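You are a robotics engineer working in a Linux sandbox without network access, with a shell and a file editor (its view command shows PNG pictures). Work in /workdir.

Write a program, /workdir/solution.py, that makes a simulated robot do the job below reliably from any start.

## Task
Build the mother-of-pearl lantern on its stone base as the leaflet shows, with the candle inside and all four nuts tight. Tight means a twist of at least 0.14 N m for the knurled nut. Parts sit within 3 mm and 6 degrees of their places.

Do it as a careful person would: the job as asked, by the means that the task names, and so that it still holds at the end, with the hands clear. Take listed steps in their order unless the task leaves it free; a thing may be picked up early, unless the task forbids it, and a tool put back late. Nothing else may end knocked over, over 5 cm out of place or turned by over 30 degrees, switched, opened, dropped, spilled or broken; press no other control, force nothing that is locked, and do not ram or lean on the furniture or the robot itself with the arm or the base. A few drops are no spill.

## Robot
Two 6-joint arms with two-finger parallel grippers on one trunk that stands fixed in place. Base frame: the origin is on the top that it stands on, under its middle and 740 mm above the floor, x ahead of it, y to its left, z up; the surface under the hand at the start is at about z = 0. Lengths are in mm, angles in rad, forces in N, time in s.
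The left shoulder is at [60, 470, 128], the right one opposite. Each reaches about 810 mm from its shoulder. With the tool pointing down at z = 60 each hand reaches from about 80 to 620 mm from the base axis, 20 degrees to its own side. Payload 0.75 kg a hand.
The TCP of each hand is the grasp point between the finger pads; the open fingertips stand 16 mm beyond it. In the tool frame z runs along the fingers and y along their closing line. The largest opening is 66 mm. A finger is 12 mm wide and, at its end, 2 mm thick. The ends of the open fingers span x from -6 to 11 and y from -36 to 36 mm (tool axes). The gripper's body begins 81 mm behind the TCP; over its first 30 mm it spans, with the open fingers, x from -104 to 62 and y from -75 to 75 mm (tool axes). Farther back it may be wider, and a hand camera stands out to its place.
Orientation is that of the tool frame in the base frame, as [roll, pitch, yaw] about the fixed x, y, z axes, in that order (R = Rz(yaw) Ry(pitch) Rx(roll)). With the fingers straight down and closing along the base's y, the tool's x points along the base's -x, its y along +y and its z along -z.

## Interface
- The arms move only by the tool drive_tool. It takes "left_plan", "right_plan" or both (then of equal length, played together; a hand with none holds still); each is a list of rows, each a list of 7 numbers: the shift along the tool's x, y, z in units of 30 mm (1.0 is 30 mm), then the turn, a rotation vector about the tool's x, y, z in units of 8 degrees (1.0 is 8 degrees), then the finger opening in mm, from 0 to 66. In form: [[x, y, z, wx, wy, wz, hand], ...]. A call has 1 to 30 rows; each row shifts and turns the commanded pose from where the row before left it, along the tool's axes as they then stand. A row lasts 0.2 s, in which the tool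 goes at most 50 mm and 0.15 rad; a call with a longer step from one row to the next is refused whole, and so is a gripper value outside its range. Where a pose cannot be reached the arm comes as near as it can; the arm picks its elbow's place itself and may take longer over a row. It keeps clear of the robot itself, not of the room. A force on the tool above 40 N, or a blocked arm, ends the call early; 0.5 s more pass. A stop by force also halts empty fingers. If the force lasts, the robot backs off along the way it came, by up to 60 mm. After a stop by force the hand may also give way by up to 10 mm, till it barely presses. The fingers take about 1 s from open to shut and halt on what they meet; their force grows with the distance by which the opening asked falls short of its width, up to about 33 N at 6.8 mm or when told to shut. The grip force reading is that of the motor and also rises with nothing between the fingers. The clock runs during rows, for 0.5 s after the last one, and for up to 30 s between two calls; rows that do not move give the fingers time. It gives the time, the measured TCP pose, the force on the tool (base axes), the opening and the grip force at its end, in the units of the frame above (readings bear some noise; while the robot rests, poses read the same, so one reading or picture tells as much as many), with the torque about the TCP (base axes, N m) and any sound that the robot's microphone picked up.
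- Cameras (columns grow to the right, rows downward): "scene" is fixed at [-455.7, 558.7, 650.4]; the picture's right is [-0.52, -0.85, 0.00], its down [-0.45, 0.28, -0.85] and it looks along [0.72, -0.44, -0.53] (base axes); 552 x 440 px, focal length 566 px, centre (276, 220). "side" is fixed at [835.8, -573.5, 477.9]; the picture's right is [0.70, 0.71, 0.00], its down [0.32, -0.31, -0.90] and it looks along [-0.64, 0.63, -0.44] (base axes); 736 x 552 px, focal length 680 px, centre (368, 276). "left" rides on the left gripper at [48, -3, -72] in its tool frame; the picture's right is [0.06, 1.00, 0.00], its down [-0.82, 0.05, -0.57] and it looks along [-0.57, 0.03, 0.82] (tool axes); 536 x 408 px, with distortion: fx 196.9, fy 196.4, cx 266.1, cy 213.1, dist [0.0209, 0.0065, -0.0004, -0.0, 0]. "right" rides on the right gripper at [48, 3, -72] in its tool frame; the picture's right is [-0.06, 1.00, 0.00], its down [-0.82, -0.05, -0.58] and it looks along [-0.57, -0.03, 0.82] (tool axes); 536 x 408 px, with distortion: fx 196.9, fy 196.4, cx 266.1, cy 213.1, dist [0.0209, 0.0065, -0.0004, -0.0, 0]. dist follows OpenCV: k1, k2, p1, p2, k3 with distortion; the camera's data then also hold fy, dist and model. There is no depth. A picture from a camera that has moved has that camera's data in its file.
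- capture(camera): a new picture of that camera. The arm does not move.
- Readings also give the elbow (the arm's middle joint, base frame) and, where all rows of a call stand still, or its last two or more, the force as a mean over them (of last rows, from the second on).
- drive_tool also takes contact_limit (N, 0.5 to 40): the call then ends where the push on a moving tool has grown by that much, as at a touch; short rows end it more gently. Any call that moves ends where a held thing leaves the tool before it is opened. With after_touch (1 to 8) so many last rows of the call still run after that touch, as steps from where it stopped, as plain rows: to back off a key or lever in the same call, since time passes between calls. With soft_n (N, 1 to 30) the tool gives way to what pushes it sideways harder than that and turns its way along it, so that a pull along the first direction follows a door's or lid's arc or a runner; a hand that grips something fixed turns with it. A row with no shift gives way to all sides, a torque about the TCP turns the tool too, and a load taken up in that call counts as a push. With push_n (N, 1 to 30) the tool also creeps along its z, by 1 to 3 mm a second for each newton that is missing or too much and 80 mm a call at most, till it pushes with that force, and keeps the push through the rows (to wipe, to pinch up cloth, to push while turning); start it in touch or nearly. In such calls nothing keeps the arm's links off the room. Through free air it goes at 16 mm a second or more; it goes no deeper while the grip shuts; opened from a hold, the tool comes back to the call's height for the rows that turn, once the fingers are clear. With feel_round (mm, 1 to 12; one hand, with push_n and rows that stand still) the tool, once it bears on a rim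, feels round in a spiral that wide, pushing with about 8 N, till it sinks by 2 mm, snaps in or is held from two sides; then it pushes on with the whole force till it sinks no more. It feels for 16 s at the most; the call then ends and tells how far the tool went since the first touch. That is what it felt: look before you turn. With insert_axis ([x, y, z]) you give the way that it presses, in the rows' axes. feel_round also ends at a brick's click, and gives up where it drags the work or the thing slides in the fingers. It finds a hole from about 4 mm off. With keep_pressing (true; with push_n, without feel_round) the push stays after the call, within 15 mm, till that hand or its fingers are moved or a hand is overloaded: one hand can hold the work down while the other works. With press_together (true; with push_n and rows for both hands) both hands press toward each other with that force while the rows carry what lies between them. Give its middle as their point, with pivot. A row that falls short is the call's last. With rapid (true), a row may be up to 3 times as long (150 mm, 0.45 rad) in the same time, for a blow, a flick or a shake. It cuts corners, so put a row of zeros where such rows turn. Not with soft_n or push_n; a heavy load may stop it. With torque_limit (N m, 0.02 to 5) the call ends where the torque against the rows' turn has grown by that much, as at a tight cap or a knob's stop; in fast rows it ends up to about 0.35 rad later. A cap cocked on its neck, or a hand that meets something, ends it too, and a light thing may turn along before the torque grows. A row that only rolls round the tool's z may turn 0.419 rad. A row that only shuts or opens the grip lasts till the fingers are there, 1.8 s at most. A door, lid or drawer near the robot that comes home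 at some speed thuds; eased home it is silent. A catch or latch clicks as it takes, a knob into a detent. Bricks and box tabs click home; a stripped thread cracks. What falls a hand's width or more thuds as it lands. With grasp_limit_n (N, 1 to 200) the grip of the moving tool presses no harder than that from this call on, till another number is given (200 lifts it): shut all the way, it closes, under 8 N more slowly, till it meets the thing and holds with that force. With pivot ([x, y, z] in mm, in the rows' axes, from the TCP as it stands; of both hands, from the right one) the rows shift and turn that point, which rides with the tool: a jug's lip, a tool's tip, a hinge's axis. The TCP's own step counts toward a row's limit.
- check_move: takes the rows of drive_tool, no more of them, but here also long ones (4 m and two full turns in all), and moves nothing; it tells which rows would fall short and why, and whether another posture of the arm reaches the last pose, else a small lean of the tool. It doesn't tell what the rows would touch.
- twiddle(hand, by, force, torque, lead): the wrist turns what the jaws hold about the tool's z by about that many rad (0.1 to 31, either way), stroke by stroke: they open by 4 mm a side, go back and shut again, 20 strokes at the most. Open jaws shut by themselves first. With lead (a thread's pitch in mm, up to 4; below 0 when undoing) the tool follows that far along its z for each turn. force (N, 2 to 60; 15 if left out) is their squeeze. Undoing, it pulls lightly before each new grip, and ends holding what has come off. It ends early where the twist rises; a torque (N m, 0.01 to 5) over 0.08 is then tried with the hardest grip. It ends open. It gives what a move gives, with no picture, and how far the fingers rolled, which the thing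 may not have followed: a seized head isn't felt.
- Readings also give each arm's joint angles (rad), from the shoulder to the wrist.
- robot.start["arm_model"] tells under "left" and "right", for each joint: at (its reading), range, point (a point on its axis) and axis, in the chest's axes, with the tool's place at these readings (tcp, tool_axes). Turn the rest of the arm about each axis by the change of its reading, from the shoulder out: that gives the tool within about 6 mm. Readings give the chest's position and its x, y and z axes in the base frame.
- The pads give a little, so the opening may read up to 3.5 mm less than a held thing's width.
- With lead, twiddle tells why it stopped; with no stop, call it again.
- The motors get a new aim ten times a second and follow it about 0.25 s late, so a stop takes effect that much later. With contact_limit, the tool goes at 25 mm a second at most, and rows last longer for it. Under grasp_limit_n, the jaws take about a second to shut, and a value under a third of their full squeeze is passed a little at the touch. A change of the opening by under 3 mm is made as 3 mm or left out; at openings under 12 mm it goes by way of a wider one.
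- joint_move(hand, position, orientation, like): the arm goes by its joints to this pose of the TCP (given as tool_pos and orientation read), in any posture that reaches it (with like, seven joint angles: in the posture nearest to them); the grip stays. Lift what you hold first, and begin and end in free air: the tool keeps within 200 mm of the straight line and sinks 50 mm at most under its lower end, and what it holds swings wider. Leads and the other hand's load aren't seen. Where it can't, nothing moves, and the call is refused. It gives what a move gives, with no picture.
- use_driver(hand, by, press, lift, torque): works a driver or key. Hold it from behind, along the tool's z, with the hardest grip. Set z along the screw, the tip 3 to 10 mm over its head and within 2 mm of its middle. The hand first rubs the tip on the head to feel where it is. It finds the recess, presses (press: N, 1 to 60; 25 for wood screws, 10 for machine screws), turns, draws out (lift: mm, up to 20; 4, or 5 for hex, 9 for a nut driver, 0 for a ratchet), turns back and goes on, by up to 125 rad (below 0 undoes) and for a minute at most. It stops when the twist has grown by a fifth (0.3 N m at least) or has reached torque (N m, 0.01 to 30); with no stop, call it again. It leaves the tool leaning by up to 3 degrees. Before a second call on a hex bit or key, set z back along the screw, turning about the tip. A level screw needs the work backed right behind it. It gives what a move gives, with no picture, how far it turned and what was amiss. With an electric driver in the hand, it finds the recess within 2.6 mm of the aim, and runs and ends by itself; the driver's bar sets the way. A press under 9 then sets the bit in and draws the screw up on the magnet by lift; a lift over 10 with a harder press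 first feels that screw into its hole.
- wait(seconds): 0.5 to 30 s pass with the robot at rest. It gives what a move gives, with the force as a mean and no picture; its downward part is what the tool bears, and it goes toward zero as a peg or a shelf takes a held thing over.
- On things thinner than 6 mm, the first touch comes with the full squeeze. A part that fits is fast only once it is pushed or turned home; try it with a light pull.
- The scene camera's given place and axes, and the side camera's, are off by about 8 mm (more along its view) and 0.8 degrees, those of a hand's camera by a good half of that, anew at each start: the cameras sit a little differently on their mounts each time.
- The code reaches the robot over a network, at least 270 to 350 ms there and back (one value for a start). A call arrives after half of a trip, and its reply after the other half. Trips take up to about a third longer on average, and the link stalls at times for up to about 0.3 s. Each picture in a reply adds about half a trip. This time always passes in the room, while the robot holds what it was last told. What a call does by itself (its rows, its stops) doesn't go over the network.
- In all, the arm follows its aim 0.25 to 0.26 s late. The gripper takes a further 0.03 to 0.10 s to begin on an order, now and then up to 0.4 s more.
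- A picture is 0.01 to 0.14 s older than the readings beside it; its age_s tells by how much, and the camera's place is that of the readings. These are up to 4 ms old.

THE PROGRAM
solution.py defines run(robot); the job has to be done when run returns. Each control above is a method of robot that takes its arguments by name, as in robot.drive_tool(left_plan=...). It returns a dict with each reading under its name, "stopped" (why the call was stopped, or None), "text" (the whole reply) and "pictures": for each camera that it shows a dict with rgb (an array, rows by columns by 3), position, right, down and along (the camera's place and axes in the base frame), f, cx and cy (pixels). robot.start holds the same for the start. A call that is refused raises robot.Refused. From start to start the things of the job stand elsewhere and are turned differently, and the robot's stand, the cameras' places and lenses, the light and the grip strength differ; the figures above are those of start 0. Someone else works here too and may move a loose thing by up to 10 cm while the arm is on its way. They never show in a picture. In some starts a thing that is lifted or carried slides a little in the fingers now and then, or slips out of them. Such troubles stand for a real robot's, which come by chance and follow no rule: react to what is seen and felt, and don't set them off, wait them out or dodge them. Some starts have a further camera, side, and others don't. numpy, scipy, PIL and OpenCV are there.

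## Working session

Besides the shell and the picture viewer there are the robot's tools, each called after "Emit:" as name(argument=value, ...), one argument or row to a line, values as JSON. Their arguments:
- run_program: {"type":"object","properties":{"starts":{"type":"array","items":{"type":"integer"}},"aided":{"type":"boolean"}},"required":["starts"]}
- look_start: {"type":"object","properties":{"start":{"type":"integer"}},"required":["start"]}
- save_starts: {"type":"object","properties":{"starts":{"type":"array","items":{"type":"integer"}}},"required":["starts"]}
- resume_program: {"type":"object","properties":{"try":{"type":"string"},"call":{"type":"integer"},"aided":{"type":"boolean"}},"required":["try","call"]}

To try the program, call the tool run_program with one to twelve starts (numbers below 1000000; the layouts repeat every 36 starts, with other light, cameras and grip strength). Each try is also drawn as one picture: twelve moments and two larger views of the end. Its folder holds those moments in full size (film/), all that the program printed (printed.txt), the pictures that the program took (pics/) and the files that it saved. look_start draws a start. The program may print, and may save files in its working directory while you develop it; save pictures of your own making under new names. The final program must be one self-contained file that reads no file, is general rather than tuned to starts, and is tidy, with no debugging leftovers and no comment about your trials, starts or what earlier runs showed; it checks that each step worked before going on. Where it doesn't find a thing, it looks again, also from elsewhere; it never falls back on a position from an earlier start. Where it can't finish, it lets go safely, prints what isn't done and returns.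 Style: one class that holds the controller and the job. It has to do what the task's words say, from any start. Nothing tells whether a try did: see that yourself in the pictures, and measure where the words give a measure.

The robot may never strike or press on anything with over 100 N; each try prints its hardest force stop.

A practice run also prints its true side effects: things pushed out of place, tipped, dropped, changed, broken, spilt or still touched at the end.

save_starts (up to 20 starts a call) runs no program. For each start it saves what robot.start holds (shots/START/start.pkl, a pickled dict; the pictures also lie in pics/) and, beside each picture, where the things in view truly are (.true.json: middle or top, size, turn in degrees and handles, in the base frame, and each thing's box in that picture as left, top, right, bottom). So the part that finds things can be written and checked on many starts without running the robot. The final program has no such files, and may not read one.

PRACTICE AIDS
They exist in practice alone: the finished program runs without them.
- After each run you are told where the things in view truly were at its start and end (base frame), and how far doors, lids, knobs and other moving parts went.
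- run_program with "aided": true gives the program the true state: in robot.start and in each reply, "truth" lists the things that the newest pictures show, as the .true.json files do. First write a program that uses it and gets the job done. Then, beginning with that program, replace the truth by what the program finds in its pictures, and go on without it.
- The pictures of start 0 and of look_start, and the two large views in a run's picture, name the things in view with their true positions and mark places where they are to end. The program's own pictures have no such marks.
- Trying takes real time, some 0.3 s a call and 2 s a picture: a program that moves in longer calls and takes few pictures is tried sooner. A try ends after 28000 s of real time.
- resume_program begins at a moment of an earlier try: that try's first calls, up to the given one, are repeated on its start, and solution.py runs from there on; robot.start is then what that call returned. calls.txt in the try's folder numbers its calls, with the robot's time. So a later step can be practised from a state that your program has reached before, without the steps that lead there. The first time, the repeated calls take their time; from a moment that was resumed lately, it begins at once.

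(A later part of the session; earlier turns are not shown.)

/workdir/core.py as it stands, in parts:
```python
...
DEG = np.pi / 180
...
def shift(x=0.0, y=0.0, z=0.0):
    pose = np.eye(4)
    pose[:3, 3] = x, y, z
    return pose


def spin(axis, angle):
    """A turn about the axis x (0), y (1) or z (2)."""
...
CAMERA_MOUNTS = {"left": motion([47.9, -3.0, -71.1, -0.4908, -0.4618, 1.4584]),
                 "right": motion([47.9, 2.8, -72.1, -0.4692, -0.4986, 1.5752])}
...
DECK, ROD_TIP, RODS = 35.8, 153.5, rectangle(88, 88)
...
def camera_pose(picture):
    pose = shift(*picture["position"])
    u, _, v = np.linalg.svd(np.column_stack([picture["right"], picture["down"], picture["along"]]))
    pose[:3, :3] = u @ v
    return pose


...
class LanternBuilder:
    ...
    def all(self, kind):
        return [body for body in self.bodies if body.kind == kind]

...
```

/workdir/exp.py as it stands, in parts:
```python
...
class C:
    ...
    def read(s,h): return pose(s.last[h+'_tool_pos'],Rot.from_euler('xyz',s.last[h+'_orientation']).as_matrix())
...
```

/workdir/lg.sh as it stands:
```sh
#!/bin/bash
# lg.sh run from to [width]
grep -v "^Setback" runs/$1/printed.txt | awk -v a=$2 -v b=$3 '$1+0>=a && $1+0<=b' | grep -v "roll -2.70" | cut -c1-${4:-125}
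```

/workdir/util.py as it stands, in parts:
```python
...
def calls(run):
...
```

```bash
cd /workdir && awk '$1+0>=970' runs/024_start150/printed.txt | cut -c1-150 | head -70;  awk '$1+0>=951' runs/024_start155/printed.txt | cut -c1-150 | head -70
```

```text
 970   tight at 0.7, twist 0.271 base (272.5 -52.0 0.0 | 0.0 0.0 -5.5)
 971 TAKE nut 1 right tilt 0 [118.  44.   0.] seat None q [ 1.47  0.68  1.24 -0.02  1.21 -0.12] cost 0.0 drop 0
 975 confirm 0.9349158512388275 0.9349158512388275
 977 take miss [-0.5  1.4 -1.6] [-0.2 -0.  -0.1] share 0.82
 979 take miss [ 0.8 -0.2  1.3] [-0.2  0.1  0.1] share 1.00
 980 gripped 20.7 of 22.0 30.0
 982 held (-0.8 -0.1 -2.2 | -0.2 0.3 0.0) share 0.78
 982 LEAVE nut 1 right tilt 0 [321. -12. 145.] seat 2 q [ 1.07  0.64  0.82 -0.03  1.66 -0.17] cost 1.4 drop 0
 988   to 13.5: (0.1 0.5 13.1 | -0.0 0.1 0.2) share 0.54 (-0.1 -0.0 0.2 | -0.0 -0.3 0.0)
 990   to 4.0: (-0.2 0.1 7.0 | -0.2 0.0 0.2) share 0.62 (-0.1 -0.0 -0.0 | -0.1 0.3 0.0)
 991   roll 2.70 -> 2.688 20.7 [5.6, 9.5, -2.8] twist 0.04 
 994   pulled (0.6 1.4 6.8 | 0.2 0.2 -88.6)
 997 left (-0.0 0.1 5.9 | 0.0 -0.0 140.0) share 0.90
1002   nut at 5.5 share 0.62 [ -0.9   1.6 -28.3] base (272.6 -52.1 0.0 | 0.0 0.0 -5.7)
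1004   nut at 5.6 share 0.87 [ 0.2  0.5 -2.5] base (272.5 -52.1 0.0 | 0.0 0.0 -5.7)
1007   roll 2.70 -> 2.693 20.7 [-3.4, -9.4, -1.6] twist 0.07 
1009   roll -2.70 -> -2.693 35.6 [9.4, 15.7, 6.6] twist -0.02 
1010   nut at 4.8 share 0.80 [-0.2 -2.7 -5.2] base (274.1 -53.9 0.0 | 0.0 0.0 -7.4)
1012   nut at 4.8 share 0.77 [-0.2  1.5 -2.2] base (274.0 -53.9 0.0 | 0.0 0.0 -7.4)
1014   nut at 4.9 share 0.74 [-0.1  1.4 -2.2] base (274.0 -53.9 0.0 | 0.0 0.0 -7.4)
1017   roll 2.70 -> 2.691 20.7 [-0.9, -7.2, 0.6] twist 0.04 
1019   roll -2.70 -> -2.700 35.6 [7.1, 13.0, 6.0] twist -0.02 
1020   nut at 4.0 share 0.79 [-1.1 -3.7 -6. ] base (276.2 -56.5 0.0 | 0.0 0.0 -9.5)
1022   nut at 4.0 share 0.74 [-0.6  0.1 -2. ] base (276.2 -56.5 0.0 | 0.0 0.0 -9.5)
1025   roll 2.70 -> 2.688 20.7 [3.3, 1.3, 1.1] twist 0.07 
1027   roll -2.70 -> -2.693 35.6 [1.9, 4.1, 0.7] twist 0.01 
1028   nut at 3.2 share 0.76 [-1.9 -3.7 -3.9] base (277.5 -58.6 0.0 | 0.0 0.0 -11.2)
1030   nut at 3.2 share 0.82 [-1.   0.7 -1.3] base (277.5 -58.5 0.0 | 0.0 0.0 -11.2)
1033   roll 2.70 -> 2.690 20.7 [4.8, 2.6, 2.4] twist 0.09 
1035   roll -2.70 -> -2.690 35.6 [5.2, 9.2, 3.8] twist 0.00 
1036   nut at 2.4 share 0.73 [-1.6 -2.6 -4. ] base (279.0 -60.5 0.0 | 0.0 0.0 -12.7)
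1038   nut at 2.4 share 0.72 [-1.1  0.1 -1.7] base (279.1 -60.5 0.0 | 0.0 0.0 -12.6)
1041   roll 2.70 -> 2.688 20.5 [-0.5, -5.9, 0.2] twist 0.05 
1043   roll -2.70 -> -2.702 36.3 [6.5, 10.7, 4.7] twist -0.02 
1044   nut at 1.6 share 0.79 [-2.6 -4.7 -5.7] base (281.4 -62.9 0.0 | 0.0 0.0 -14.5)
1046   nut at 1.6 share 0.70 [-0.4 -0.1 -2.7] base (281.4 -63.0 0.0 | 0.0 0.0 -14.5)
1051   roll 2.70 -> 2.697 20.7 [0.7, -2.6, 0.3] twist 0.06 
1053   roll -2.70 -> -2.693 35.6 [1.7, 3.5, 0.3] twist -0.03 
1054   nut at 0.8 share 0.72 [-0.7 -2.1 -5.2] base (282.0 -64.4 0.0 | 0.0 0.0 -15.4)
1056   nut at 0.8 share 0.69 [-1.   0.3 -0.4] base (282.0 -64.3 0.0 | 0.0 0.0 -15.4)
1059   roll 2.70 -> -1.679 20.7 [5.4, 12.4, 7.0] twist -0.19 STOP
1061   roll -1.66 -> -1.672 20.7 [-6.9, -10.6, -1.3] twist 0.21 
1062   roll -1.63 -> -1.653 20.7 [-11.6, -19.4, -6.3] twist 0.25 
1063   roll -1.61 -> -1.628 20.7 [-1.4, -3.3, 0.1] twist 0.27 
1064   roll -1.58 -> -1.599 20.7 [2.9, 4.0, 2.0] twist 0.28 
1066   roll -2.70 -> -2.695 35.6 [-0.2, 1.2, -0.6] twist -0.02 
1067   tight at 0.7, twist 0.252 base (283.1 -66.1 0.0 | 0.0 0.0 -16.8)
1068 TAKE cowl 1 left tilt 24 [217. 381.   0.] seat None q [-0.12 -0.2   2.53 -0.37  1.12  2.43] cost 0.7 drop 0
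1074 confirm 0.004743296722187144 0.004743296722187144
1074 TROUBLE the cowl is not where it was
1083 discover cowl 1 [296. 406.   0.] [0. 0. 1.] rank 0 [0.76, 0.73, 0.71]
1092 discover cowl 1 [296. 406.   0.] [0. 0. 1.] rank 0 [0.69, 0.69, 0.62]
1092 TAKE cowl 1 left tilt 24 [296. 406.   0.] seat None q [ 0.06 -0.29  2.61 -0.59  0.72  1.51] cost 0.5 drop 0
1095 confirm 0.6780334594435741 0.6780334594435741
1097 take miss [-0.2  0.   0.1] [0.1 0.2 0.1] share 0.55
1098 gripped 16.7 of 18.4 30.1
1100 held (0.1 -0.1 -0.6 | -0.1 0.0 0.2) share 0.50
1100 LEAVE cowl 1 left tilt 24 [283. -66. 138.] seat 0 q [-1.19  0.49  1.07  0.05  1.17 -0.14] cost 0.0 drop 0
1106   to 12.4: (-0.1 0.7 10.3 | 0.2 0.3 -0.0) share 0.44 (0.0 0.0 -0.1 | -0.0 -0.2 -0.0)
1108   to 2.4: (0.4 -0.4 2.3 | -0.0 0.2 -0.0) share 0.46 (0.0 -0.0 -0.0 | -0.0 -0.0 0.0)
1110   to -2.0: (0.5 -0.6 0.0 | -0.1 -0.1 -0.0) share 0.44 (-0.0 -0.1 -0.0 | -0.0 0.1 0.0)
1113 left (0.3 -0.6 -0.0 | -0.1 -0.1 -0.1) share 0.57
 951   tight at 0.6, twist 0.257 base (270.4 -58.3 0.0 | 0.0 0.0 -3.0)
 952 TAKE nut 2 right tilt 0 [ 199. -208.    0.] seat None q [1.09 0.05 2.26 0.01 0.8  0.53] cost 0.0 drop 0
 956 confirm 0.8729030926964896 0.8729030926964896
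 958 take miss [ 2.  -0.5  0.7] [ 0.   0.1 -0.2] share 0.97
 960 take miss [-0.3  0.2 -0.1] [0.2 0.1 0.1] share 0.91
 961 gripped 20.4 of 22.0 33.2
 963 held (0.4 0.1 0.3 | 0.1 0.0 0.0) share 0.66
 963 LEAVE nut 2 right tilt 0 [317. -17. 145.] seat 2 q [1.06 0.62 0.85 0.01 1.64 0.03] cost 0.3 drop 0
 969   to 13.5: (-0.3 1.6 11.8 | 0.2 0.0 -0.3) share 0.47 (0.0 0.0 -0.1 | -0.0 -0.6 -0.0)
 971   to 13.5: (-2.2 -0.3 16.7 | -0.3 2.1 -0.0) share 0.48 (-0.2 -0.0 0.3 | -0.0 -1.1 -0.0)
 973   to 13.5: (0.7 -0.7 13.5 | 0.1 -1.1 -0.0) share 0.49 (0.1 -0.0 -0.0 | -0.0 1.0 -0.0)
 975   to 4.0: (0.5 0.5 6.8 | -0.4 -0.6 -0.1) share 0.47 (0.3 0.0 -0.4 | -0.1 1.2 0.0)
 976   roll 2.70 -> 2.697 20.7 [4.8, 5.7, -3.9] twist 0.04 
 979   pulled (-0.6 0.7 6.8 | -2.0 -0.3 -91.3)
 982 left (0.1 0.0 6.1 | 0.1 -0.0 143.4) share 0.74
 987   nut at 5.8 share 0.52 [ -0.4   0.8 -25.9] base (272.8 -60.1 0.0 | 0.0 0.0 -4.7)
 989   nut at 5.6 share 0.67 [-1.6  1.1 -1.2] base (272.7 -60.1 0.0 | 0.0 0.0 -4.7)
 991   nut at 5.6 share 0.70 [ 2.6 -1.9 -3.3] base (272.8 -60.1 0.0 | 0.0 0.0 -4.7)
 993   nut at 5.5 share 0.69 [-0.8  0.   1.3] base (272.7 -60.0 0.0 | 0.0 0.0 -4.7)
 996   roll 2.70 -> 2.698 20.4 [5.2, 4.0, 2.7] twist 0.01 
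 998   roll -2.70 -> -2.690 36.3 [2.2, 3.5, 0.8] twist -0.03 
 999   nut at 4.9 share 0.74 [-2.5 -3.3  0.5] base (273.9 -61.7 0.0 | 0.0 0.0 -6.0)
1001   nut at 4.8 share 0.66 [-0.3 -1.  -0.7] base (273.9 -61.7 0.0 | 0.0 0.0 -6.0)
1004   roll 2.70 -> 2.693 20.4 [-8.1, -15.6, -7.6] twist 0.02 
1006   roll -2.70 -> -2.691 36.3 [10.2, 18.2, 7.5] twist -0.01 
1007   nut at 4.2 share 0.66 [-0.6 -1.5 -1.5] base (273.8 -61.8 0.0 | 0.0 0.0 -6.1)
1009   nut at 4.2 share 0.70 [-0.3  0.9 -1. ] base (273.9 -61.7 0.0 | 0.0 0.0 -6.1)
1012   roll 2.70 -> 2.693 20.4 [11.2, 16.7, 9.5] twist -0.00 
1014   roll -2.70 -> -2.688 36.3 [-1.9, -2.0, -2.6] twist -0.03 
1015   nut at 3.4 share 0.77 [-1.2 -2.1 -3.9] base (275.0 -63.4 0.0 | 0.0 0.0 -7.4)
1017   nut at 3.2 share 0.60 [-0.9  0.1  4.4] base (275.0 -63.4 0.0 | 0.0 0.0 -7.4)
1019   nut at 3.2 share 0.77 [-0.2  0.6 -6.7] base (275.1 -63.3 0.0 | 0.0 0.0 -7.4)
1021   nut at 3.1 share 0.58 [0.3 0.4 2.1] base (275.1 -63.3 0.0 | 0.0 0.0 -7.4)
1024   roll 2.70 -> 2.697 20.4 [-12.5, -21.5, -11.5] twist 0.07 
1026   roll -2.70 -> -2.690 36.3 [-0.8, -0.5, -2.6] twist -0.04 
1027   nut at 2.4 share 0.63 [ 0.1 -1.7  0.9] base (275.9 -64.5 0.0 | 0.0 0.0 -8.3)
1029   nut at 2.4 share 0.70 [ 0.4  1.  -2.7] base (275.9 -64.4 0.0 | 0.0 0.0 -8.3)
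1032   roll 2.70 -> 2.691 20.4 [0.4, 2.3, 0.0] twist -0.01 
1034   roll -2.70 -> -2.688 36.3 [3.1, 3.9, 1.0] twist -0.04 
1035   nut at 1.6 share 0.73 [ 0.   0.4 -4.8] base (276.1 -64.8 0.0 | 0.0 0.0 -8.7)
1037   nut at 1.6 share 0.58 [-0.9  0.6  0.6] base (276.1 -64.8 0.0 | 0.0 0.0 -8.7)
1042   roll 2.70 -> 2.697 20.4 [-4.6, -11.6, -2.3] twist 0.05 
1044   roll -2.70 -> -2.684 36.3 [-2.9, -4.8, -4.4] twist -0.04 
1045   nut at 0.8 share 0.76 [-1.7 -3.8  0.1] base (277.6 -67.3 0.0 | 0.0 0.0 -10.6)
1047   nut at 0.7 share 0.59 [ 0.5 -0.4 -1. ] base (277.5 -67.2 0.0 | 0.0 0.0 -10.6)
1050   roll 2.70 -> -2.094 20.4 [8.4, 15.2, 8.9] twist -0.17 STOP
1052   roll -2.07 -> -2.087 20.4 [-3.5, -6.4, 0.0] twist 0.23 
1053   roll -2.04 -> -2.066 20.4 [0.7, 2.1, 0.4] twist 0.19 
1054   roll -2.02 -> -2.037 20.4 [-8.0, -12.7, -1.6] twist 0.25 
1055   roll -1.99 -> -2.016 20.4 [-3.6, -6.4, 0.6] twist 0.23 
1056   roll -1.97 -> -1.986 20.4 [-3.2, -7.2, -0.9] twist 0.25 
1057   roll -1.94 -> -1.962 20.4 [-3.0, -6.5, -0.8] twist 0.26 
1058   roll -1.92 -> -1.941 20.4 [-7.9, -12.5, -1.1] twist 0.21 
1059   roll -1.89 -> -1.909 20.7 [-7.2, -13.8, -1.4] twist 0.21 
1060   roll -1.87 -> -1.888 20.7 [9.9, 15.4, 11.7] twist 0.20 
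1061   roll -1.84 -> -1.868 20.7 [-7.9, -13.0, -2.1] twist 0.21 
1062   roll -1.82 -> -1.840 20.7 [-7.6, -12.8, -1.4] twist 0.27 
1063   roll -1.79 -> -1.820 20.7 [-7.1, -13.3, -1.4] twist 0.29 
1064   roll -1.77 -> -1.794 20.7 [11.6, 18.1, 12.5] twist 0.24 
1066   roll -2.70 -> -2.693 35.7 [2.9, 6.3, 3.0] twist -0.03 
1067   tight at 0.6, twist 0.253 base (277.6 -67.3 0.0 | 0.0 0.0 -10.7)
1068 TAKE cowl 1 left tilt 24 [333. 387.   0.] seat None q [-0.12 -0.21  2.54 -0.45  0.54  1.08] cost 0.2 drop 0
1074 confirm 0.6690281425369472 0.6690281425369472
1076 take miss [-0.4  0.2 -0.3] [-0.   0.4 -0.1] share 0.55
1077 gripped 16.8 of 18.4 32.9
1079 held (0.8 -0.1 -0.7 | -0.8 0.2 0.3) share 0.50
1079 LEAVE cowl 1 left tilt 24 [278. -67. 138.] seat 0 q [-1.19  0.49  1.07  0.02  1.15  0.06] cost 0.0 drop 0
1085   to 12.4: (-0.1 -0.1 12.5 | 0.1 -0.1 -0.2) share 0.46 (-0.0 0.0 0.1 | 0.0 0.0 -0.0)
1087   to 2.4: (-0.4 -0.0 3.3 | 0.1 -0.2 -0.1) share 0.45 (-0.1 0.0 0.1 | 0.0 0.2 0.0)
1089   to -2.0: (-0.2 -0.1 -0.0 | 0.1 -0.4 0.0) share 0.47 (-0.1 0.0 0.1 | 0.1 0.3 0.0)
```

```bash
cd /workdir && cat > tmp/strk2.py <<'EOF'
import sys; sys.path.insert(0,'/workdir')
from lab import *
run,a,b=sys.argv[1],int(sys.argv[2]),int(sys.argv[3])
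start,cs=calls(run)
for n in range(a,b+1):
    name,kw,out=cs[n-1]
    if name=='capture':
        side,p=list(out['pictures'].items())[0]; T=camera_pose(p)@inv(CAMERA_MOUNTS[side]); print(n,'   capture',T[:3,3].round(1)); continue
    side='left' if 'left_plan' in kw or kw.get('hand')=='left' else 'right'
    rows=np.array(kw.get(side+'_plan',[[0]*7]))
    print(n,name[:5],len(rows),(rows[:,:6].sum(0)*([30]*3+[8]*3)).round(1),rows[-1,6],'|',out[side+'_tool_pos'],np.delete(out[side+'_joint angles'],2).tolist(),out[side+'_opening'],out[side+'_ft_force'])
EOF
python tmp/strk2.py 024_start150 1011 1046
```

```text
1011 drive 3 [-0.9  5.  -4.5  0.5  0.8  1.4] 36.0 | [322.3, -13.7, 175.1] [1.058, 0.644, 0.785, -0.023, 1.703, -2.688] 35.6 [15.7, 27.5, 8.0]
1012    capture [321.8 -13.8 174.9]
1013 drive 2 [-0.3 -2.   1.8  0.1  0.1  0.1] 36.0 | [322.5, -13.6, 175.2] [1.058, 0.642, 0.787, -0.021, 1.702, -2.684] 35.6 [14.9, 25.3, 7.8]
1014    capture [322.  -13.5 174.7]
1015 drive 1 [ 1.1  2.   4.6 -0.5 -0.9 -0.2] 36.0 | [322.7, -13.5, 175.1] [1.058, 0.642, 0.789, -0.023, 1.698, -2.684] 35.6 [0.8, 1.0, -1.8]
1016 drive 2 [0. 0. 0. 0. 0. 0.] 0.0 | [320.4, -13.2, 175.0] [1.059, 0.642, 0.789, -0.017, 1.703, -2.684] 20.7 [-6.1, -10.4, -4.5]
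1017 drive 27 [  0.    0.    0.    0.    0.  308.5] 0.0 | [325.4, -18.0, 174.4] [1.049, 0.642, 0.789, -0.024, 1.712, 2.691] 20.7 [-0.9, -7.2, 0.6]
1018 drive 2 [0. 0. 0. 0. 0. 0.] 36.0 | [323.5, -15.3, 174.6] [1.054, 0.642, 0.789, -0.023, 1.707, 2.697] 35.6 [1.2, 2.4, -1.0]
1019 drive 28 [   0.     0.     0.     0.     0.  -309.4] 36.0 | [322.6, -14.0, 177.8] [1.056, 0.642, 0.778, -0.021, 1.71, -2.7] 35.6 [7.1, 13.0, 6.0]
1020    capture [322.2 -14.2 177.7]
1021 drive 5 [-0.3  5.5 -4.7  0.4  0.9  3.1] 36.0 | [325.1, -17.1, 174.1] [1.049, 0.632, 0.812, -0.019, 1.688, -2.665] 35.6 [8.9, 16.4, 3.6]
1022    capture [324.4 -17.3 173.6]
1023 drive 1 [ 0.1 -1.   6.2 -0.3 -0.9 -0.6] 36.0 | [325.3, -17.3, 174.3] [1.049, 0.63, 0.812, -0.021, 1.689, -2.665] 35.6 [-0.7, -0.7, -2.8]
1024 drive 2 [0. 0. 0. 0. 0. 0.] 0.0 | [324.1, -17.4, 174.7] [1.049, 0.63, 0.81, -0.017, 1.693, -2.665] 20.7 [-9.8, -14.0, -4.6]
1025 drive 27 [  0.    0.    0.    0.    0.  307.3] 0.0 | [327.8, -21.7, 174.0] [1.042, 0.63, 0.812, -0.024, 1.7, 2.688] 20.7 [3.3, 1.3, 1.1]
1026 drive 2 [0. 0. 0. 0. 0. 0.] 36.0 | [326.3, -18.1, 173.5] [1.045, 0.63, 0.813, -0.021, 1.688, 2.697] 35.6 [12.7, 19.4, 8.1]
1027 drive 28 [   0.     0.     0.     0.     0.  -309.4] 36.0 | [324.2, -18.0, 174.9] [1.049, 0.63, 0.81, -0.017, 1.695, -2.693] 35.6 [1.9, 4.1, 0.7]
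1028    capture [323.9 -18.  174.8]
1029 drive 6 [-0.2  5.  -4.8  0.3  0.9  4.4] 36.0 | [327.2, -20.9, 172.9] [1.042, 0.616, 0.841, -0.019, 1.672, -2.641] 35.6 [12.7, 21.7, 6.0]
1030    capture [326.9 -21.2 172.2]
1031 drive 1 [-0.  -0.5  6.5 -0.3 -0.9 -0.4] 36.0 | [327.2, -22.2, 172.1] [1.04, 0.616, 0.845, -0.019, 1.674, -2.641] 35.6 [-5.3, -11.0, -8.0]
1032 drive 2 [0. 0. 0. 0. 0. 0.] 0.0 | [325.3, -21.5, 172.5] [1.044, 0.616, 0.843, -0.019, 1.677, -2.641] 20.7 [-6.7, -9.8, -3.8]
1033 drive 27 [  0.    0.    0.    0.    0.  305.8] 0.0 | [330.2, -25.8, 172.0] [1.033, 0.618, 0.843, -0.021, 1.682, 2.69] 20.7 [4.8, 2.6, 2.4]
1034 drive 2 [0. 0. 0. 0. 0. 0.] 36.0 | [328.8, -22.5, 171.6] [1.037, 0.616, 0.843, -0.019, 1.672, 2.7] 35.6 [9.2, 14.9, 6.5]
1035 drive 28 [   0.     0.     0.     0.     0.  -309.4] 36.0 | [327.7, -21.9, 174.4] [1.04, 0.616, 0.836, -0.021, 1.679, -2.69] 35.6 [5.2, 9.2, 3.8]
1036    capture [327.1 -21.9 174. ]
1037 drive 7 [ 0.3  4.3 -5.2  0.3  0.9  5.6] 36.0 | [329.3, -24.0, 171.9] [1.035, 0.611, 0.853, -0.021, 1.667, -2.611] 35.6 [4.7, 6.6, -0.5]
1038    capture [328.9 -24.1 171.9]
1039 drive 1 [-0.4 -0.7  5.5 -0.4 -0.9 -0. ] 36.0 | [329.2, -24.7, 172.6] [1.035, 0.609, 0.853, -0.021, 1.672, -2.611] 35.6 [1.8, 2.2, 0.0]
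1040 drive 2 [0. 0. 0. 0. 0. 0.] 0.0 | [328.7, -24.5, 172.5] [1.037, 0.609, 0.853, -0.021, 1.67, -2.611] 20.5 [-2.7, -3.3, -0.7]
1041 drive 27 [  0.    0.    0.    0.    0.  304.2] 0.0 | [333.6, -29.4, 172.0] [1.025, 0.611, 0.853, -0.026, 1.679, 2.688] 20.5 [-0.5, -5.9, 0.2]
1042 drive 2 [0. 0. 0. 0. 0. 0.] 36.0 | [330.3, -25.2, 171.8] [1.033, 0.611, 0.853, -0.023, 1.67, 2.693] 36.3 [8.5, 13.4, 5.2]
1043 drive 28 [   0.     0.     0.     0.     0.  -309.4] 36.0 | [329.2, -25.0, 175.1] [1.033, 0.609, 0.843, -0.017, 1.679, -2.702] 36.3 [6.5, 10.7, 4.7]
1044    capture [328.9 -24.4 174.9]
1045 drive 9 [ 1.1  6.  -4.5  0.4  0.9  7. ] 36.0 | [333.4, -27.7, 172.1] [1.026, 0.602, 0.869, -0.024, 1.658, -2.592] 36.3 [12.2, 21.1, 5.2]
1046    capture [333.  -27.8 171.8]
```

```bash
cd /workdir && cat > tmp/strk3.py <<'EOF'
import sys,re; sys.path.insert(0,'/workdir')
from lab import *
rows=[]
for f in sorted(glob.glob('runs/%s_*/printed.txt'%(sys.argv[1] if len(sys.argv)>1 else '024'))):
    run=f.split('/')[1]; start,cs=calls(run)
    last=None; rolled=None; side=None
    for l in open(f):
        m=re.search(r'LEAVE nut \d (\w+) .* seat (\d) q \[(.*?)\]',l)
        if m: side=m[1]; seat=int(m[2]); q=[float(x) for x in m[3].split()]; last=None
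        m=re.search(r'(\d+) +roll 2.70 -> (\S+) (\S+)',l)
        if m: rolled=(float(m[2]),int(m[1]))
        m=re.search(r'nut at (\S+) share \S+ \[(.*?)\] base \((\S+) (\S+) \S+ \| \S+ \S+ (\S+)\)',l)
        if m:
            cur=([float(x) for x in m[2].split()],np.array([float(m[i]) for i in (3,4,5)]),float(m[1]))
            if last and rolled and rolled[0]>2.6 and len(cs[rolled[1]-2][1][side+'_plan'])==2:
                rod=RODS[seat]; n=rolled[1]
                at=lambda b:b[:2]+spin(2,b[2]*DEG)[:2,:2]@rod
                def T(k):
                    o=cs[k-1][2]; t=shift(*o[side+'_tool_pos']); t[:3,:3]=Rotation.from_euler('xyz',o[side+'_orientation']).as_matrix(); return t
                T0,T1,T2,T3=T(n-2),T(n-1),T(n),T(n+1)
                Rt=T1[:3,:3].T; drag=np.r_[at(cur[1])-at(last[1]),0]
                D=Rt@(drag-(T2-T1)[:3,3]); Rr=(inv(T1)@T2)[:2,:2]
                e=np.linalg.solve(Rr-np.eye(2),D[:2])
                rows.append((int(run.split('start')[1]),side=='left',seat,q[2],*last[0],*e,*(Rt@(T1-T0)[:3,3])[:2],*(Rt@drag)[:2],*(Rt@(T3-T2)[:3,3])[:2]))
            last=cur; rolled=None
R=np.array(rows); print(len(R))
print('start left seat elbow n | miss xyz | e (sd) | closing move | drag | spring back')
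for k in sorted({tuple(r[:3]) for r in R}):
    r=R[(R[:,:3]==k).all(1)]
    print('%d %d %d %.2f %d'%(*k,r[0,3],len(r)),*[np.array2string(x,precision=1,floatmode='fixed',sign=' ') for x in (r[:,4:7].mean(0),r[:,7:9].mean(0),r[:,7:9].std(0),r[:,9:11].mean(0),r[:,11:13].mean(0),r[:,13:15].mean(0))])
A=np.c_[np.ones(len(R)),R[:,4:7]]
for i in (7,8,9,10):
    c=np.linalg.lstsq(A,R[:,i],rcond=None)[0]; print(c,(R[:,i]-A@c).std())
EOF
python tmp/strk3.py
```

```text
Traceback (most recent call last):
  File "/workdir/tmp/strk3.py", line 15, in <module>
    if last and rolled and rolled[0]>2.6 and len(cs[rolled[1]-2][1][side+'_plan'])==2:
                                                 ~~~~~~~~~~~~~~~~~~^^^^^^^^^^^^^^
KeyError: 'right_plan'
```

```bash
cd /workdir && sed -i "s/len(cs\[rolled\[1\]-2\]\[1\]\[side+'_plan'\])==2/len(cs[rolled[1]-2][1].get(side+'_plan',[]))==2/" tmp/strk3.py && python tmp/strk3.py
```

```text
212
start left seat elbow n | miss xyz | e (sd) | closing move | drag | spring back
144 0 0 1.16 5 [ 0.0  0.3  0.2] [ 0.1 -0.1] [ 0.2  0.1] [ 0.0 -0.3] [-0.1 -0.0] [ 0.1  0.1]
144 0 1 0.71 5 [-0.2 -0.9  0.7] [ 0.1 -0.1] [ 0.3  0.1] [ 0.3  1.1] [-0.4  0.2] [-0.0 -0.7]
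144 1 2 0.79 5 [ 0.4  0.0 -2.0] [ 0.3 -0.0] [ 0.8  0.2] [-0.1 -0.2] [-0.4  0.0] [ 0.2 -0.1]
144 1 3 1.15 5 [ 0.4  0.3  0.7] [ 0.2 -0.1] [ 0.8  0.1] [ 0.0 -0.4] [-0.1 -0.0] [-0.0  0.1]
148 0 0 1.59 5 [ 0.6  0.5  0.1] [-1.0  0.0] [ 0.5  0.2] [-0.1 -1.0] [-0.0  0.0] [ 0.7  1.6]
148 0 1 1.29 6 [ 0.5 -0.5 -0.2] [-0.8 -0.1] [ 0.8  0.3] [ 0.2  0.6] [ 0.2  0.3] [ 0.2 -0.2]
148 0 2 0.90 5 [ 0.8 -0.0  0.4] [-0.8 -0.0] [ 0.9  0.4] [ 0.2  0.1] [ 0.1  0.2] [ 0.4  0.5]
148 0 3 1.23 5 [-0.1  0.3 -0.9] [ 0.1  0.2] [ 0.4  0.4] [ 0.1 -0.2] [ 0.0 -0.0] [-0.1  0.0]
150 0 0 1.52 6 [ 0.9 -0.6 -0.1] [-0.8  0.1] [ 0.4  0.1] [ 0.4  0.4] [-0.0 -0.3] [ 0.2  0.2]
150 0 1 1.30 5 [ 0.2 -0.6  0.5] [-0.7  0.2] [ 0.4  0.2] [ 0.1  0.7] [ 0.1  0.2] [ 0.2 -0.3]
150 0 2 0.82 5 [-0.5  0.6 -1.9] [ 1.8 -0.3] [ 0.6  0.2] [-0.9 -1.0] [ 0.4  4.7] [ 0.1 -3.7]
152 0 0 1.13 5 [-0.2  0.4  1.3] [ 0.5 -0.3] [ 1.1  0.2] [-0.1 -0.8] [-0.7  0.5] [-0.1  0.1]
152 0 1 0.84 5 [ 0.5  1.0 -1.4] [-0.2 -0.0] [ 0.6  0.2] [-0.2 -0.9] [-0.2  0.3] [ 0.4  0.3]
152 1 2 0.74 5 [-0.3  0.4  0.8] [ 1.3 -0.3] [ 0.8  0.2] [-0.1 -0.4] [-1.9 -0.1] [ 0.4 -0.1]
153 0 0 1.40 5 [ 0.6  0.1 -0.9] [-0.5 -0.1] [ 0.7  0.1] [ 0.2  0.2] [-0.3 -0.9] [ 0.5  0.5]
153 0 1 1.11 5 [ 0.4  0.6  0.5] [-0.7 -0.0] [ 0.5  0.3] [ 0.4 -0.6] [-0.2  0.4] [ 0.1  0.3]
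153 0 2 0.79 5 [-0.6  0.2  0.7] [ 1.3 -0.1] [ 1.0  0.2] [-0.5 -0.3] [-0.0  0.5] [-0.4  0.0]
153 0 3 0.91 6 [ 0.2  0.3  0.5] [-0.5  0.0] [ 0.3  0.1] [-0.0 -0.1] [-0.3 -0.1] [-0.2  0.1]
155 0 0 1.54 5 [ 0.7  0.5  0.4] [-0.6 -0.2] [ 0.5  0.1] [ 0.0 -0.4] [-0.0  0.1] [ 0.5  0.6]
155 0 1 1.30 6 [ 0.2 -0.9 -0.4] [-0.5 -0.1] [ 0.5  0.1] [ 0.3  1.1] [-0.4  0.2] [ 0.1 -0.1]
155 0 2 0.85 5 [-0.1  0.3 -0.2] [ 0.8  0.0] [ 0.4  0.2] [-0.1 -0.6] [ 0.0  2.1] [-0.4 -1.4]
157 0 0 1.18 5 [ 0.4  0.3 -0.8] [-0.0  0.0] [ 0.3  0.2] [-0.2 -0.2] [-0.0  0.1] [ 0.1  0.1]
157 0 1 0.83 5 [-0.6 -0.0 -0.5] [ 0.8 -0.0] [ 0.9  0.2] [-0.4 -0.3] [-1.2  1.4] [-0.1 -0.7]
157 1 2 0.82 5 [ 0.5  0.4 -0.4] [ 0.2  0.1] [ 0.5  0.1] [-0.3 -0.8] [-0.5  0.0] [ 0.5  0.5]
157 1 3 1.09 5 [-0.6 -0.5 -0.2] [ 2.5 -1.7] [ 1.5  2.9] [-0.4 -0.2] [-3.5  0.8] [ 0.6 -0.8]
158 0 0 1.58 5 [-0.1  0.2 -1.5] [ 0.6 -0.1] [ 1.0  0.4] [-0.4 -0.7] [-0.9  0.9] [ 0.3 -0.3]
158 0 1 1.35 6 [ 0.3 -0.9 -0.1] [-0.3  0.1] [ 0.2  0.1] [ 0.3  0.8] [ 0.0 -0.1] [ 0.1 -0.6]
158 0 2 0.82 5 [-0.5 -0.4  1.2] [ 0.6  0.0] [ 0.7  0.2] [-0.1  0.2] [ 0.1  0.6] [-0.6 -0.4]
158 0 3 1.26 5 [ 0.5 -0.0 -0.7] [-0.4 -0.1] [ 0.5  0.1] [ 0.1  0.1] [-0.0 -0.0] [ 0.0 -0.1]
159 0 0 1.15 5 [-0.3  0.1 -1.9] [ 0.3 -0.0] [ 1.0  0.2] [ 0.2 -0.0] [-0.4  0.3] [ 0.0  0.0]
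159 0 1 0.74 6 [-0.4 -0.4 -2.2] [ 0.4 -0.1] [ 0.6  0.1] [-0.1  0.4] [-0.2  0.4] [-0.0 -0.4]
159 1 2 0.79 5 [-0.2  0.2 -1.3] [ 1.4 -0.2] [ 0.4  0.2] [ 0.1 -0.6] [-1.5 -0.7] [ 0.4 -0.2]
159 1 3 1.16 5 [-0.5  0.9 -0.1] [ 1.0  0.0] [ 0.3  0.1] [-0.2 -0.9] [-0.3  0.1] [ 0.0  0.3]
161 0 0 1.16 5 [ 1.0  0.2  0.1] [-0.1 -0.1] [ 1.2  0.2] [ 0.2 -0.7] [-0.4  0.4] [ 0.4  0.1]
161 0 1 0.81 5 [ 0.0 -0.3 -1.1] [-0.1 -0.1] [ 1.1  0.2] [ 0.2  0.5] [ 0.2  0.2] [ 0.1 -0.2]
161 1 2 0.78 5 [-0.1  0.3  0.7] [ 0.3 -0.1] [ 0.7  0.2] [-0.0 -0.2] [-1.0  0.1] [-0.1 -0.0]
161 1 3 1.11 5 [-0.0 -0.3 -2.6] [ 1.0 -0.1] [ 0.5  0.2] [-0.2  0.1] [-0.8  0.1] [ 0.2 -0.0]
164 0 0 1.15 5 [ 0.2  0.6 -2.3] [ 0.2  0.0] [ 0.6  0.2] [-0.3 -0.6] [-0.2  0.2] [-0.2  0.0]
164 0 1 0.78 5 [ 0.5 -0.5 -0.6] [-1.6  0.2] [ 1.3  0.4] [ 0.6  0.8] [ 1.4  1.1] [-0.4 -0.3]
164 1 2 0.78 5 [ 0.4  0.4 -0.8] [-0.1  0.0] [ 0.7  0.1] [-0.1 -0.5] [-0.8  0.3] [-0.0  0.0]
164 1 3 1.14 6 [ 0.3 -1.0 -1.0] [-1.0  0.1] [ 0.1  0.1] [ 0.9  1.3] [-0.0  0.0] [-0.2 -0.6]
[ 0.22 -0.91  0.17 -0.01] 0.8585107639455187
[-0.11  0.16 -0.02 -0.02] 0.5478012622324628
[ 0.01  0.14 -0.25  0.04] 0.39298643819576623
[-0.06 -0.05 -0.99  0.  ] 0.4032846076057638
```

```bash
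cd /workdir && python - <<'EOF'
s=open('tmp/strk3.py').read()
s=s.replace("*(Rt@(T3-T2)[:3,3])[:2]))","*(Rt@(T3-T2)[:3,3])[:2],*(Rt@(T0-T([k for k in range(n-3,n-9,-1) if cs[k-1][0]!='capture'][0]))[:3,3])))")
s=s[:s.index("print('start left")]+'''
print('relax move mean',R[:,15:18].mean(0),'sd',R[:,15:18].std(0))
ok=abs(R[:,8])<2
A=np.c_[np.ones(len(R)),R[:,4],R[:,15],R[:,9]][ok]; c=np.linalg.lstsq(A,R[ok,7],rcond=None)[0]; print(c,(R[ok,7]-A@c).std())
A=A[:,:2]; c=np.linalg.lstsq(A,R[ok,7],rcond=None)[0]; print(c,(R[ok,7]-A@c).std())
d=norm(R[:,11:13],axis=1)
for far in (0,1):
  for lo,hi in ((-9,-1.5),(-1.5,-1),(-1,-.5),(-.5,0),(0,.5),(.5,1),(1,1.5),(1.5,9)):
    s=(R[:,7]>=lo)&(R[:,7]<hi)&((R[:,3]<1)==far); m=(R[:,4]>=lo)&(R[:,4]<hi)&((R[:,3]<1)==far)
    print(far,lo,hi,'by e',s.sum(),'%.1f'%d[s].mean(),' by miss',m.sum(),'%.1f'%d[m].mean())
'''
open('tmp/strk4.py','w').write(s)
EOF
python tmp/strk4.py 2>/dev/null
```

```text
212
relax move mean [0.02 0.07 0.03] sd [0.41 0.35 1.2 ]
[ 0.21 -0.61 -1.16 -1.11] 0.5131296249026319
[ 0.2 -0.9] 0.8102047340639956
0 -9 -1.5 by e 3 1.3  by miss 0 nan
0 -1.5 -1 by e 20 0.5  by miss 0 nan
0 -1 -0.5 by e 23 0.3  by miss 14 2.0
0 -0.5 0 by e 24 0.2  by miss 25 0.4
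0 0 0.5 by e 21 0.2  by miss 38 0.3
0 0.5 1 by e 12 0.3  by miss 28 0.4
0 1 1.5 by e 6 0.7  by miss 14 0.7
0 1.5 9 by e 11 2.7  by miss 1 1.7
1 -9 -1.5 by e 5 2.2  by miss 1 0.5
1 -1.5 -1 by e 3 0.4  by miss 7 1.7
1 -1 -0.5 by e 9 0.4  by miss 7 2.5
1 -0.5 0 by e 19 0.3  by miss 29 1.4
1 0 0.5 by e 15 0.7  by miss 23 0.9
1 0.5 1 by e 16 1.2  by miss 18 0.7
1 1 1.5 by e 12 1.7  by miss 7 0.9
1 1.5 9 by e 13 2.9  by miss 0 nan
```

```bash
cd /workdir && python - <<'EOF'
import re,glob,numpy as np
R=[]
for f in sorted(glob.glob('runs/024_*/printed.txt')):
    L=open(f).read().splitlines()
    for i,l in enumerate(L):
        m=re.search(r'pulled \((\S+) (\S+) (\S+)',l)
        if m:
            prev=[x for x in L[i-4:i] if re.search(r' (to|wiggle) ',x)][-1]
            nxt=[x for x in L[i+1:i+4] if 'left (' in x or ' to ' in x][:1]
            v=np.array([float(m[k]) for k in (1,2,3)])
            R.append((np.hypot(*v[:2]),v[2],f[14:17],prev[:45],nxt and nxt[0][-11:]))
for r in sorted(R)[-14:]: print('%.1f %.1f'%r[:2],*r[2:])
print(len(R))
for r in sorted(R,key=lambda r:r[1])[-8:]: print('%.1f %.1f'%r[:2],*r[2:])
EOF
for s in 148 155; do ./lg.sh 024_start$s 0 110 170 | grep -v "  to\|discover" | head -14; done; ./lg.sh 024_start150 240 300 170; grep -h "TROUBLE" runs/024_*/printed.txt | cut -c6- | sort | uniq -c | sort -rn
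```

```text
1.3 6.2 155  872   to 4.0: (0.3 0.2 6.5 | -0.2 0.1 0.3) s  share 0.81
1.4 4.8 148  767   to 4.0: (0.5 0.0 6.1 | -0.2 -0.2 0.1)   share 0.80
1.4 5.8 144  775   wiggle 4.0: (0.1 0.1 6.8 | -0.1 0.0 -0  share 0.89
1.5 5.9 155  782   to 4.0: (0.4 0.5 6.9 | -0.2 0.4 0.0) s  share 0.80
1.5 6.8 150  990   to 4.0: (-0.2 0.1 7.0 | -0.2 0.0 0.2)   share 0.90
1.8 5.9 152  742   to 4.0: (0.2 0.0 7.4 | -0.0 -2.1 -0.1)  share 0.94
1.8 9.6 152  932   wiggle 4.0: (-0.8 -0.3 7.7 | 0.0 -0.6  1 4.3 -0.0)
2.1 12.1 153  979   to 4.0: (-1.2 -0.5 7.7 | -0.4 0.8 -0.3  -0.8 -0.0)
2.1 6.4 157  951   wiggle 4.0: (1.1 0.0 5.9 | -0.1 0.1 0.  share 0.84
2.2 6.1 144  873   to 4.0: (-0.6 0.1 7.6 | -0.2 1.3 0.4)   share 0.86
2.2 -3.7 153  992   wiggle 4.0: (3.0 -0.8 -0.6 | -0.5 6.5   share 0.84
2.3 3.2 148  878   to 4.0: (0.8 0.0 5.6 | -0.1 -0.2 0.0)   share 0.78
2.9 6.8 159  630   to 4.0: (-0.2 -0.0 6.6 | -0.3 0.5 0.0)  share 1.00
6.8 7.9 157  860   to 4.0: (2.5 2.6 7.2 | 0.3 -2.7 -0.3)   share 0.08
47
2.1 6.4 157  951   wiggle 4.0: (1.1 0.0 5.9 | -0.1 0.1 0.  share 0.84
1.0 6.7 159  934   to 4.0: (-0.3 0.2 6.9 | 0.1 -1.0 0.1)   share 0.87
1.5 6.8 150  990   to 4.0: (-0.2 0.1 7.0 | -0.2 0.0 0.2)   share 0.90
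0.9 6.8 155  975   to 4.0: (0.5 0.5 6.8 | -0.4 -0.6 -0.1)  share 0.74
2.9 6.8 159  630   to 4.0: (-0.2 -0.0 6.6 | -0.3 0.5 0.0)  share 1.00
6.8 7.9 157  860   to 4.0: (2.5 2.6 7.2 | 0.3 -2.7 -0.3)   share 0.08
1.8 9.6 152  932   wiggle 4.0: (-0.8 -0.3 7.7 | 0.0 -0.6  1 4.3 -0.0)
2.1 12.1 153  979   to 4.0: (-1.2 -0.5 7.7 | -0.4 0.8 -0.3  -0.8 -0.0)
  54 TAKE nut 2 right tilt 0 [ 198. -366.    0.] seat None q [ 0.65 -0.21  2.59  0.01  0.99  1.48] cost 1.8 drop 0
  56 STOP out of reach [ 201. -367.   66.]
  58 TROUBLE the right arm was stopped: out of reach
  58 TAKE nut 2 right tilt 0 [ 198. -366.    0.] seat None q [ 0.5  -0.25  2.63  0.17  0.96 -0.88] cost 1.9 drop 0
  61 confirm 0.8117362779104932 0.8117362779104932
  63 take miss [-0.7  0.4 -0.3] [-0.2  0.1 -0.2] share 0.86
  64 gripped 21.1 of 22.0 32.5
  66 held (0.6 -0.0 0.2 | 0.2 1.0 -0.0) share 0.56
  66 LEAVE nut 2 right tilt 1 [  80. -100.    0.] seat None q [ 1.5   0.24  1.99  0.04  0.96 -0.04] cost 0.0 drop 0
  76 left (0.4 -1.8 0.0 | 0.0 0.0 0.0) share 0.85
  76 TAKE cup 1 left tilt 0 [499. 284.   0.] seat None q [-0.4   0.54  1.48  0.    1.16 -1.39] cost 0.2 drop 0
  81 confirm 0.6545210302086749 0.6545210302086749
  83 take miss [ 0.1 -0.5 -1.5] [-0.1  0.1 -0.2] share 0.62
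  84 gripped 45.0 of 46.0 32.8
  54 TAKE nut 3 right tilt -12 [  -2. -318.    0.] seat None q [ 1.93 -0.19  2.57  0.04  0.95  0.06] cost 0.0 drop 0
  57 confirm 1.2322199476453257 1.2322199476453257
  59 take miss [ 0.4 -0.5 -0.1] [ 0.2 -0.2 -0.2] share 0.94
  60 gripped 20.7 of 22.0 33.1
  62 held (-1.1 -0.1 -0.1 | 0.1 -0.5 0.0) share 0.64
  62 LEAVE nut 3 right tilt -13 [120. -20.   0.] seat None q [ 1.51  0.57  1.45 -0.16  1.25 -0.81] cost 0.1 drop 0
  63 TROUBLE the right hand has no free way
  63 LEAVE nut 3 right tilt -13 [120. -20.   0.] seat None q [ 1.51  0.57  1.45 -0.16  1.25 -0.81] cost 0.1 drop 0
  64 TROUBLE the right hand has no free way
  64 LEAVE nut 3 right tilt -13 [120. -20.   0.] seat None q [ 1.51  0.57  1.45 -0.16  1.25 -0.81] cost 0.1 drop 0
  65 TROUBLE the right hand has no free way
  65 LEAVE nut 3 right tilt -13 [120. -20.   0.] seat None q [ 1.51  0.57  1.45 -0.16  1.25 -0.81] cost 0.1 drop 0
  66 TROUBLE the right hand has no free way
  66 LEAVE nut 3 right tilt -13 [ 80. -60.   0.] seat None q [1.42 0.31 1.89 0.28 0.85 1.75] cost 0.4 drop 0
 240   to -2.0: (-0.2 0.2 0.1 | -0.3 0.7 -0.1) share 0.44 (-1.4 -0.1 -2.7 | -0.5 -1.3 0.2)
 244 left (0.2 0.2 -0.1 | -0.2 0.3 0.1) share 0.45
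 244 TAKE post 4 left tilt 12 [221. 240.  12.] seat None q [-0.88 -0.27  2.31 -0.15  0.94  0.65] cost 0.1 drop 0
 247 confirm 0.5924790607313279 0.7104287273733706
 249 take miss [ 0.5 -0.   0.1] [ 0.  -0.3  0. ] share 0.62
 250 gripped 21.1 of 22.0 30.5
 252 held (-0.9 -0.0 -1.0 | -0.4 -0.2 -0.1) share 0.46
 252 LEAVE post 4 left tilt 12 [ 60. 120.   0.] seat None q [-1.56 -0.05  2.12 -0.01  0.87 -0.  ] cost 0.0 drop 0
 257   to 5.0: (0.7 -0.2 5.8 | -0.1 0.1 -0.0) share 0.48 (-0.1 0.0 0.1 | -0.0 -0.1 -0.1)
 259   to -1.5: (-0.2 -0.4 0.6 | 0.0 0.1 -0.6) share 0.48 (-0.1 0.1 0.1 | -0.1 -0.1 -0.3)
 262 left (-0.2 0.1 0.0 | 0.0 0.0 -0.2) share 0.61
 262 TAKE post 4 right tilt 12 [ 60. 120.   0.] seat None q [ 1.59  0.77  0.85 -0.03  1.3  -0.01] cost 0.0 drop 0
 268 confirm 0.29656639604812274 0.29656639604812274
 268 TROUBLE the post is not where it was
 280 discover post 4 [ 61. 122.   0.] [0. 0. 1.] rank 0 [0.42, 0.39, 0.39]
 280 discover post 4 [ 60. 121.   0.] [0. 0. 1.] rank 0 [0.55, 0.52, 0.39]
 280 discover post 4 [ 60. 121.   0.] [0. 0. 1.] rank 0 [0.55, 0.52, 0.39]
 280 discover post 4 [ 60. 121.   0.] [0. 0. 1.] rank 0 [0.55, 0.55, 0.38]
 289 discover post 4 [ 61. 122.   0.] [0. 0. 1.] rank 0 [0.31, 0.35, 0.32]
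 289 discover post 4 [ 60. 121.   0.] [0. 0. 1.] rank 0 [0.59, 0.5, 0.39]
 289 TAKE post 4 right tilt 12 [ 60. 121.   0.] seat None q [ 1.59  0.77  0.85 -0.03  1.3   0.01] cost 2.0 drop 0
 296 confirm 0.5913797427914126 0.5913797427914126
 298 take miss [0.1 0.5 1.2] [0.1 0.3 0.2] share 0.64
 299 gripped 21.1 of 22.0 29.9
      8 TROUBLE the frame is not where it was
      4 TROUBLE the right hand has no free way
      4 TROUBLE the panel has slid in the fingers
      4 TROUBLE the nut has slid in the fingers
      2 TROUBLE the post has slid in the fingers
      2 TROUBLE the nut slipped out of the fingers
      2 TROUBLE the nut is not where it was
      2 TROUBLE the frame is not to be seen
      2 TROUBLE the cup is not where it was
      2 TROUBLE the candle has slid in the fingers
      2 TROUBLE the base is not where it was
      1 TROUBLE the right arm was stopped: out of reach
      1 TROUBLE the post slipped out of the fingers
      1 TROUBLE the post is not where it was
      1 TROUBLE the pane has slid in the fingers
      1 TROUBLE the nut is not where it was left
      1 TROUBLE the frame slipped out of the fingers
      1 TROUBLE the frame has slid in the fingers
      1 TROUBLE the cowl is not where it was
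```

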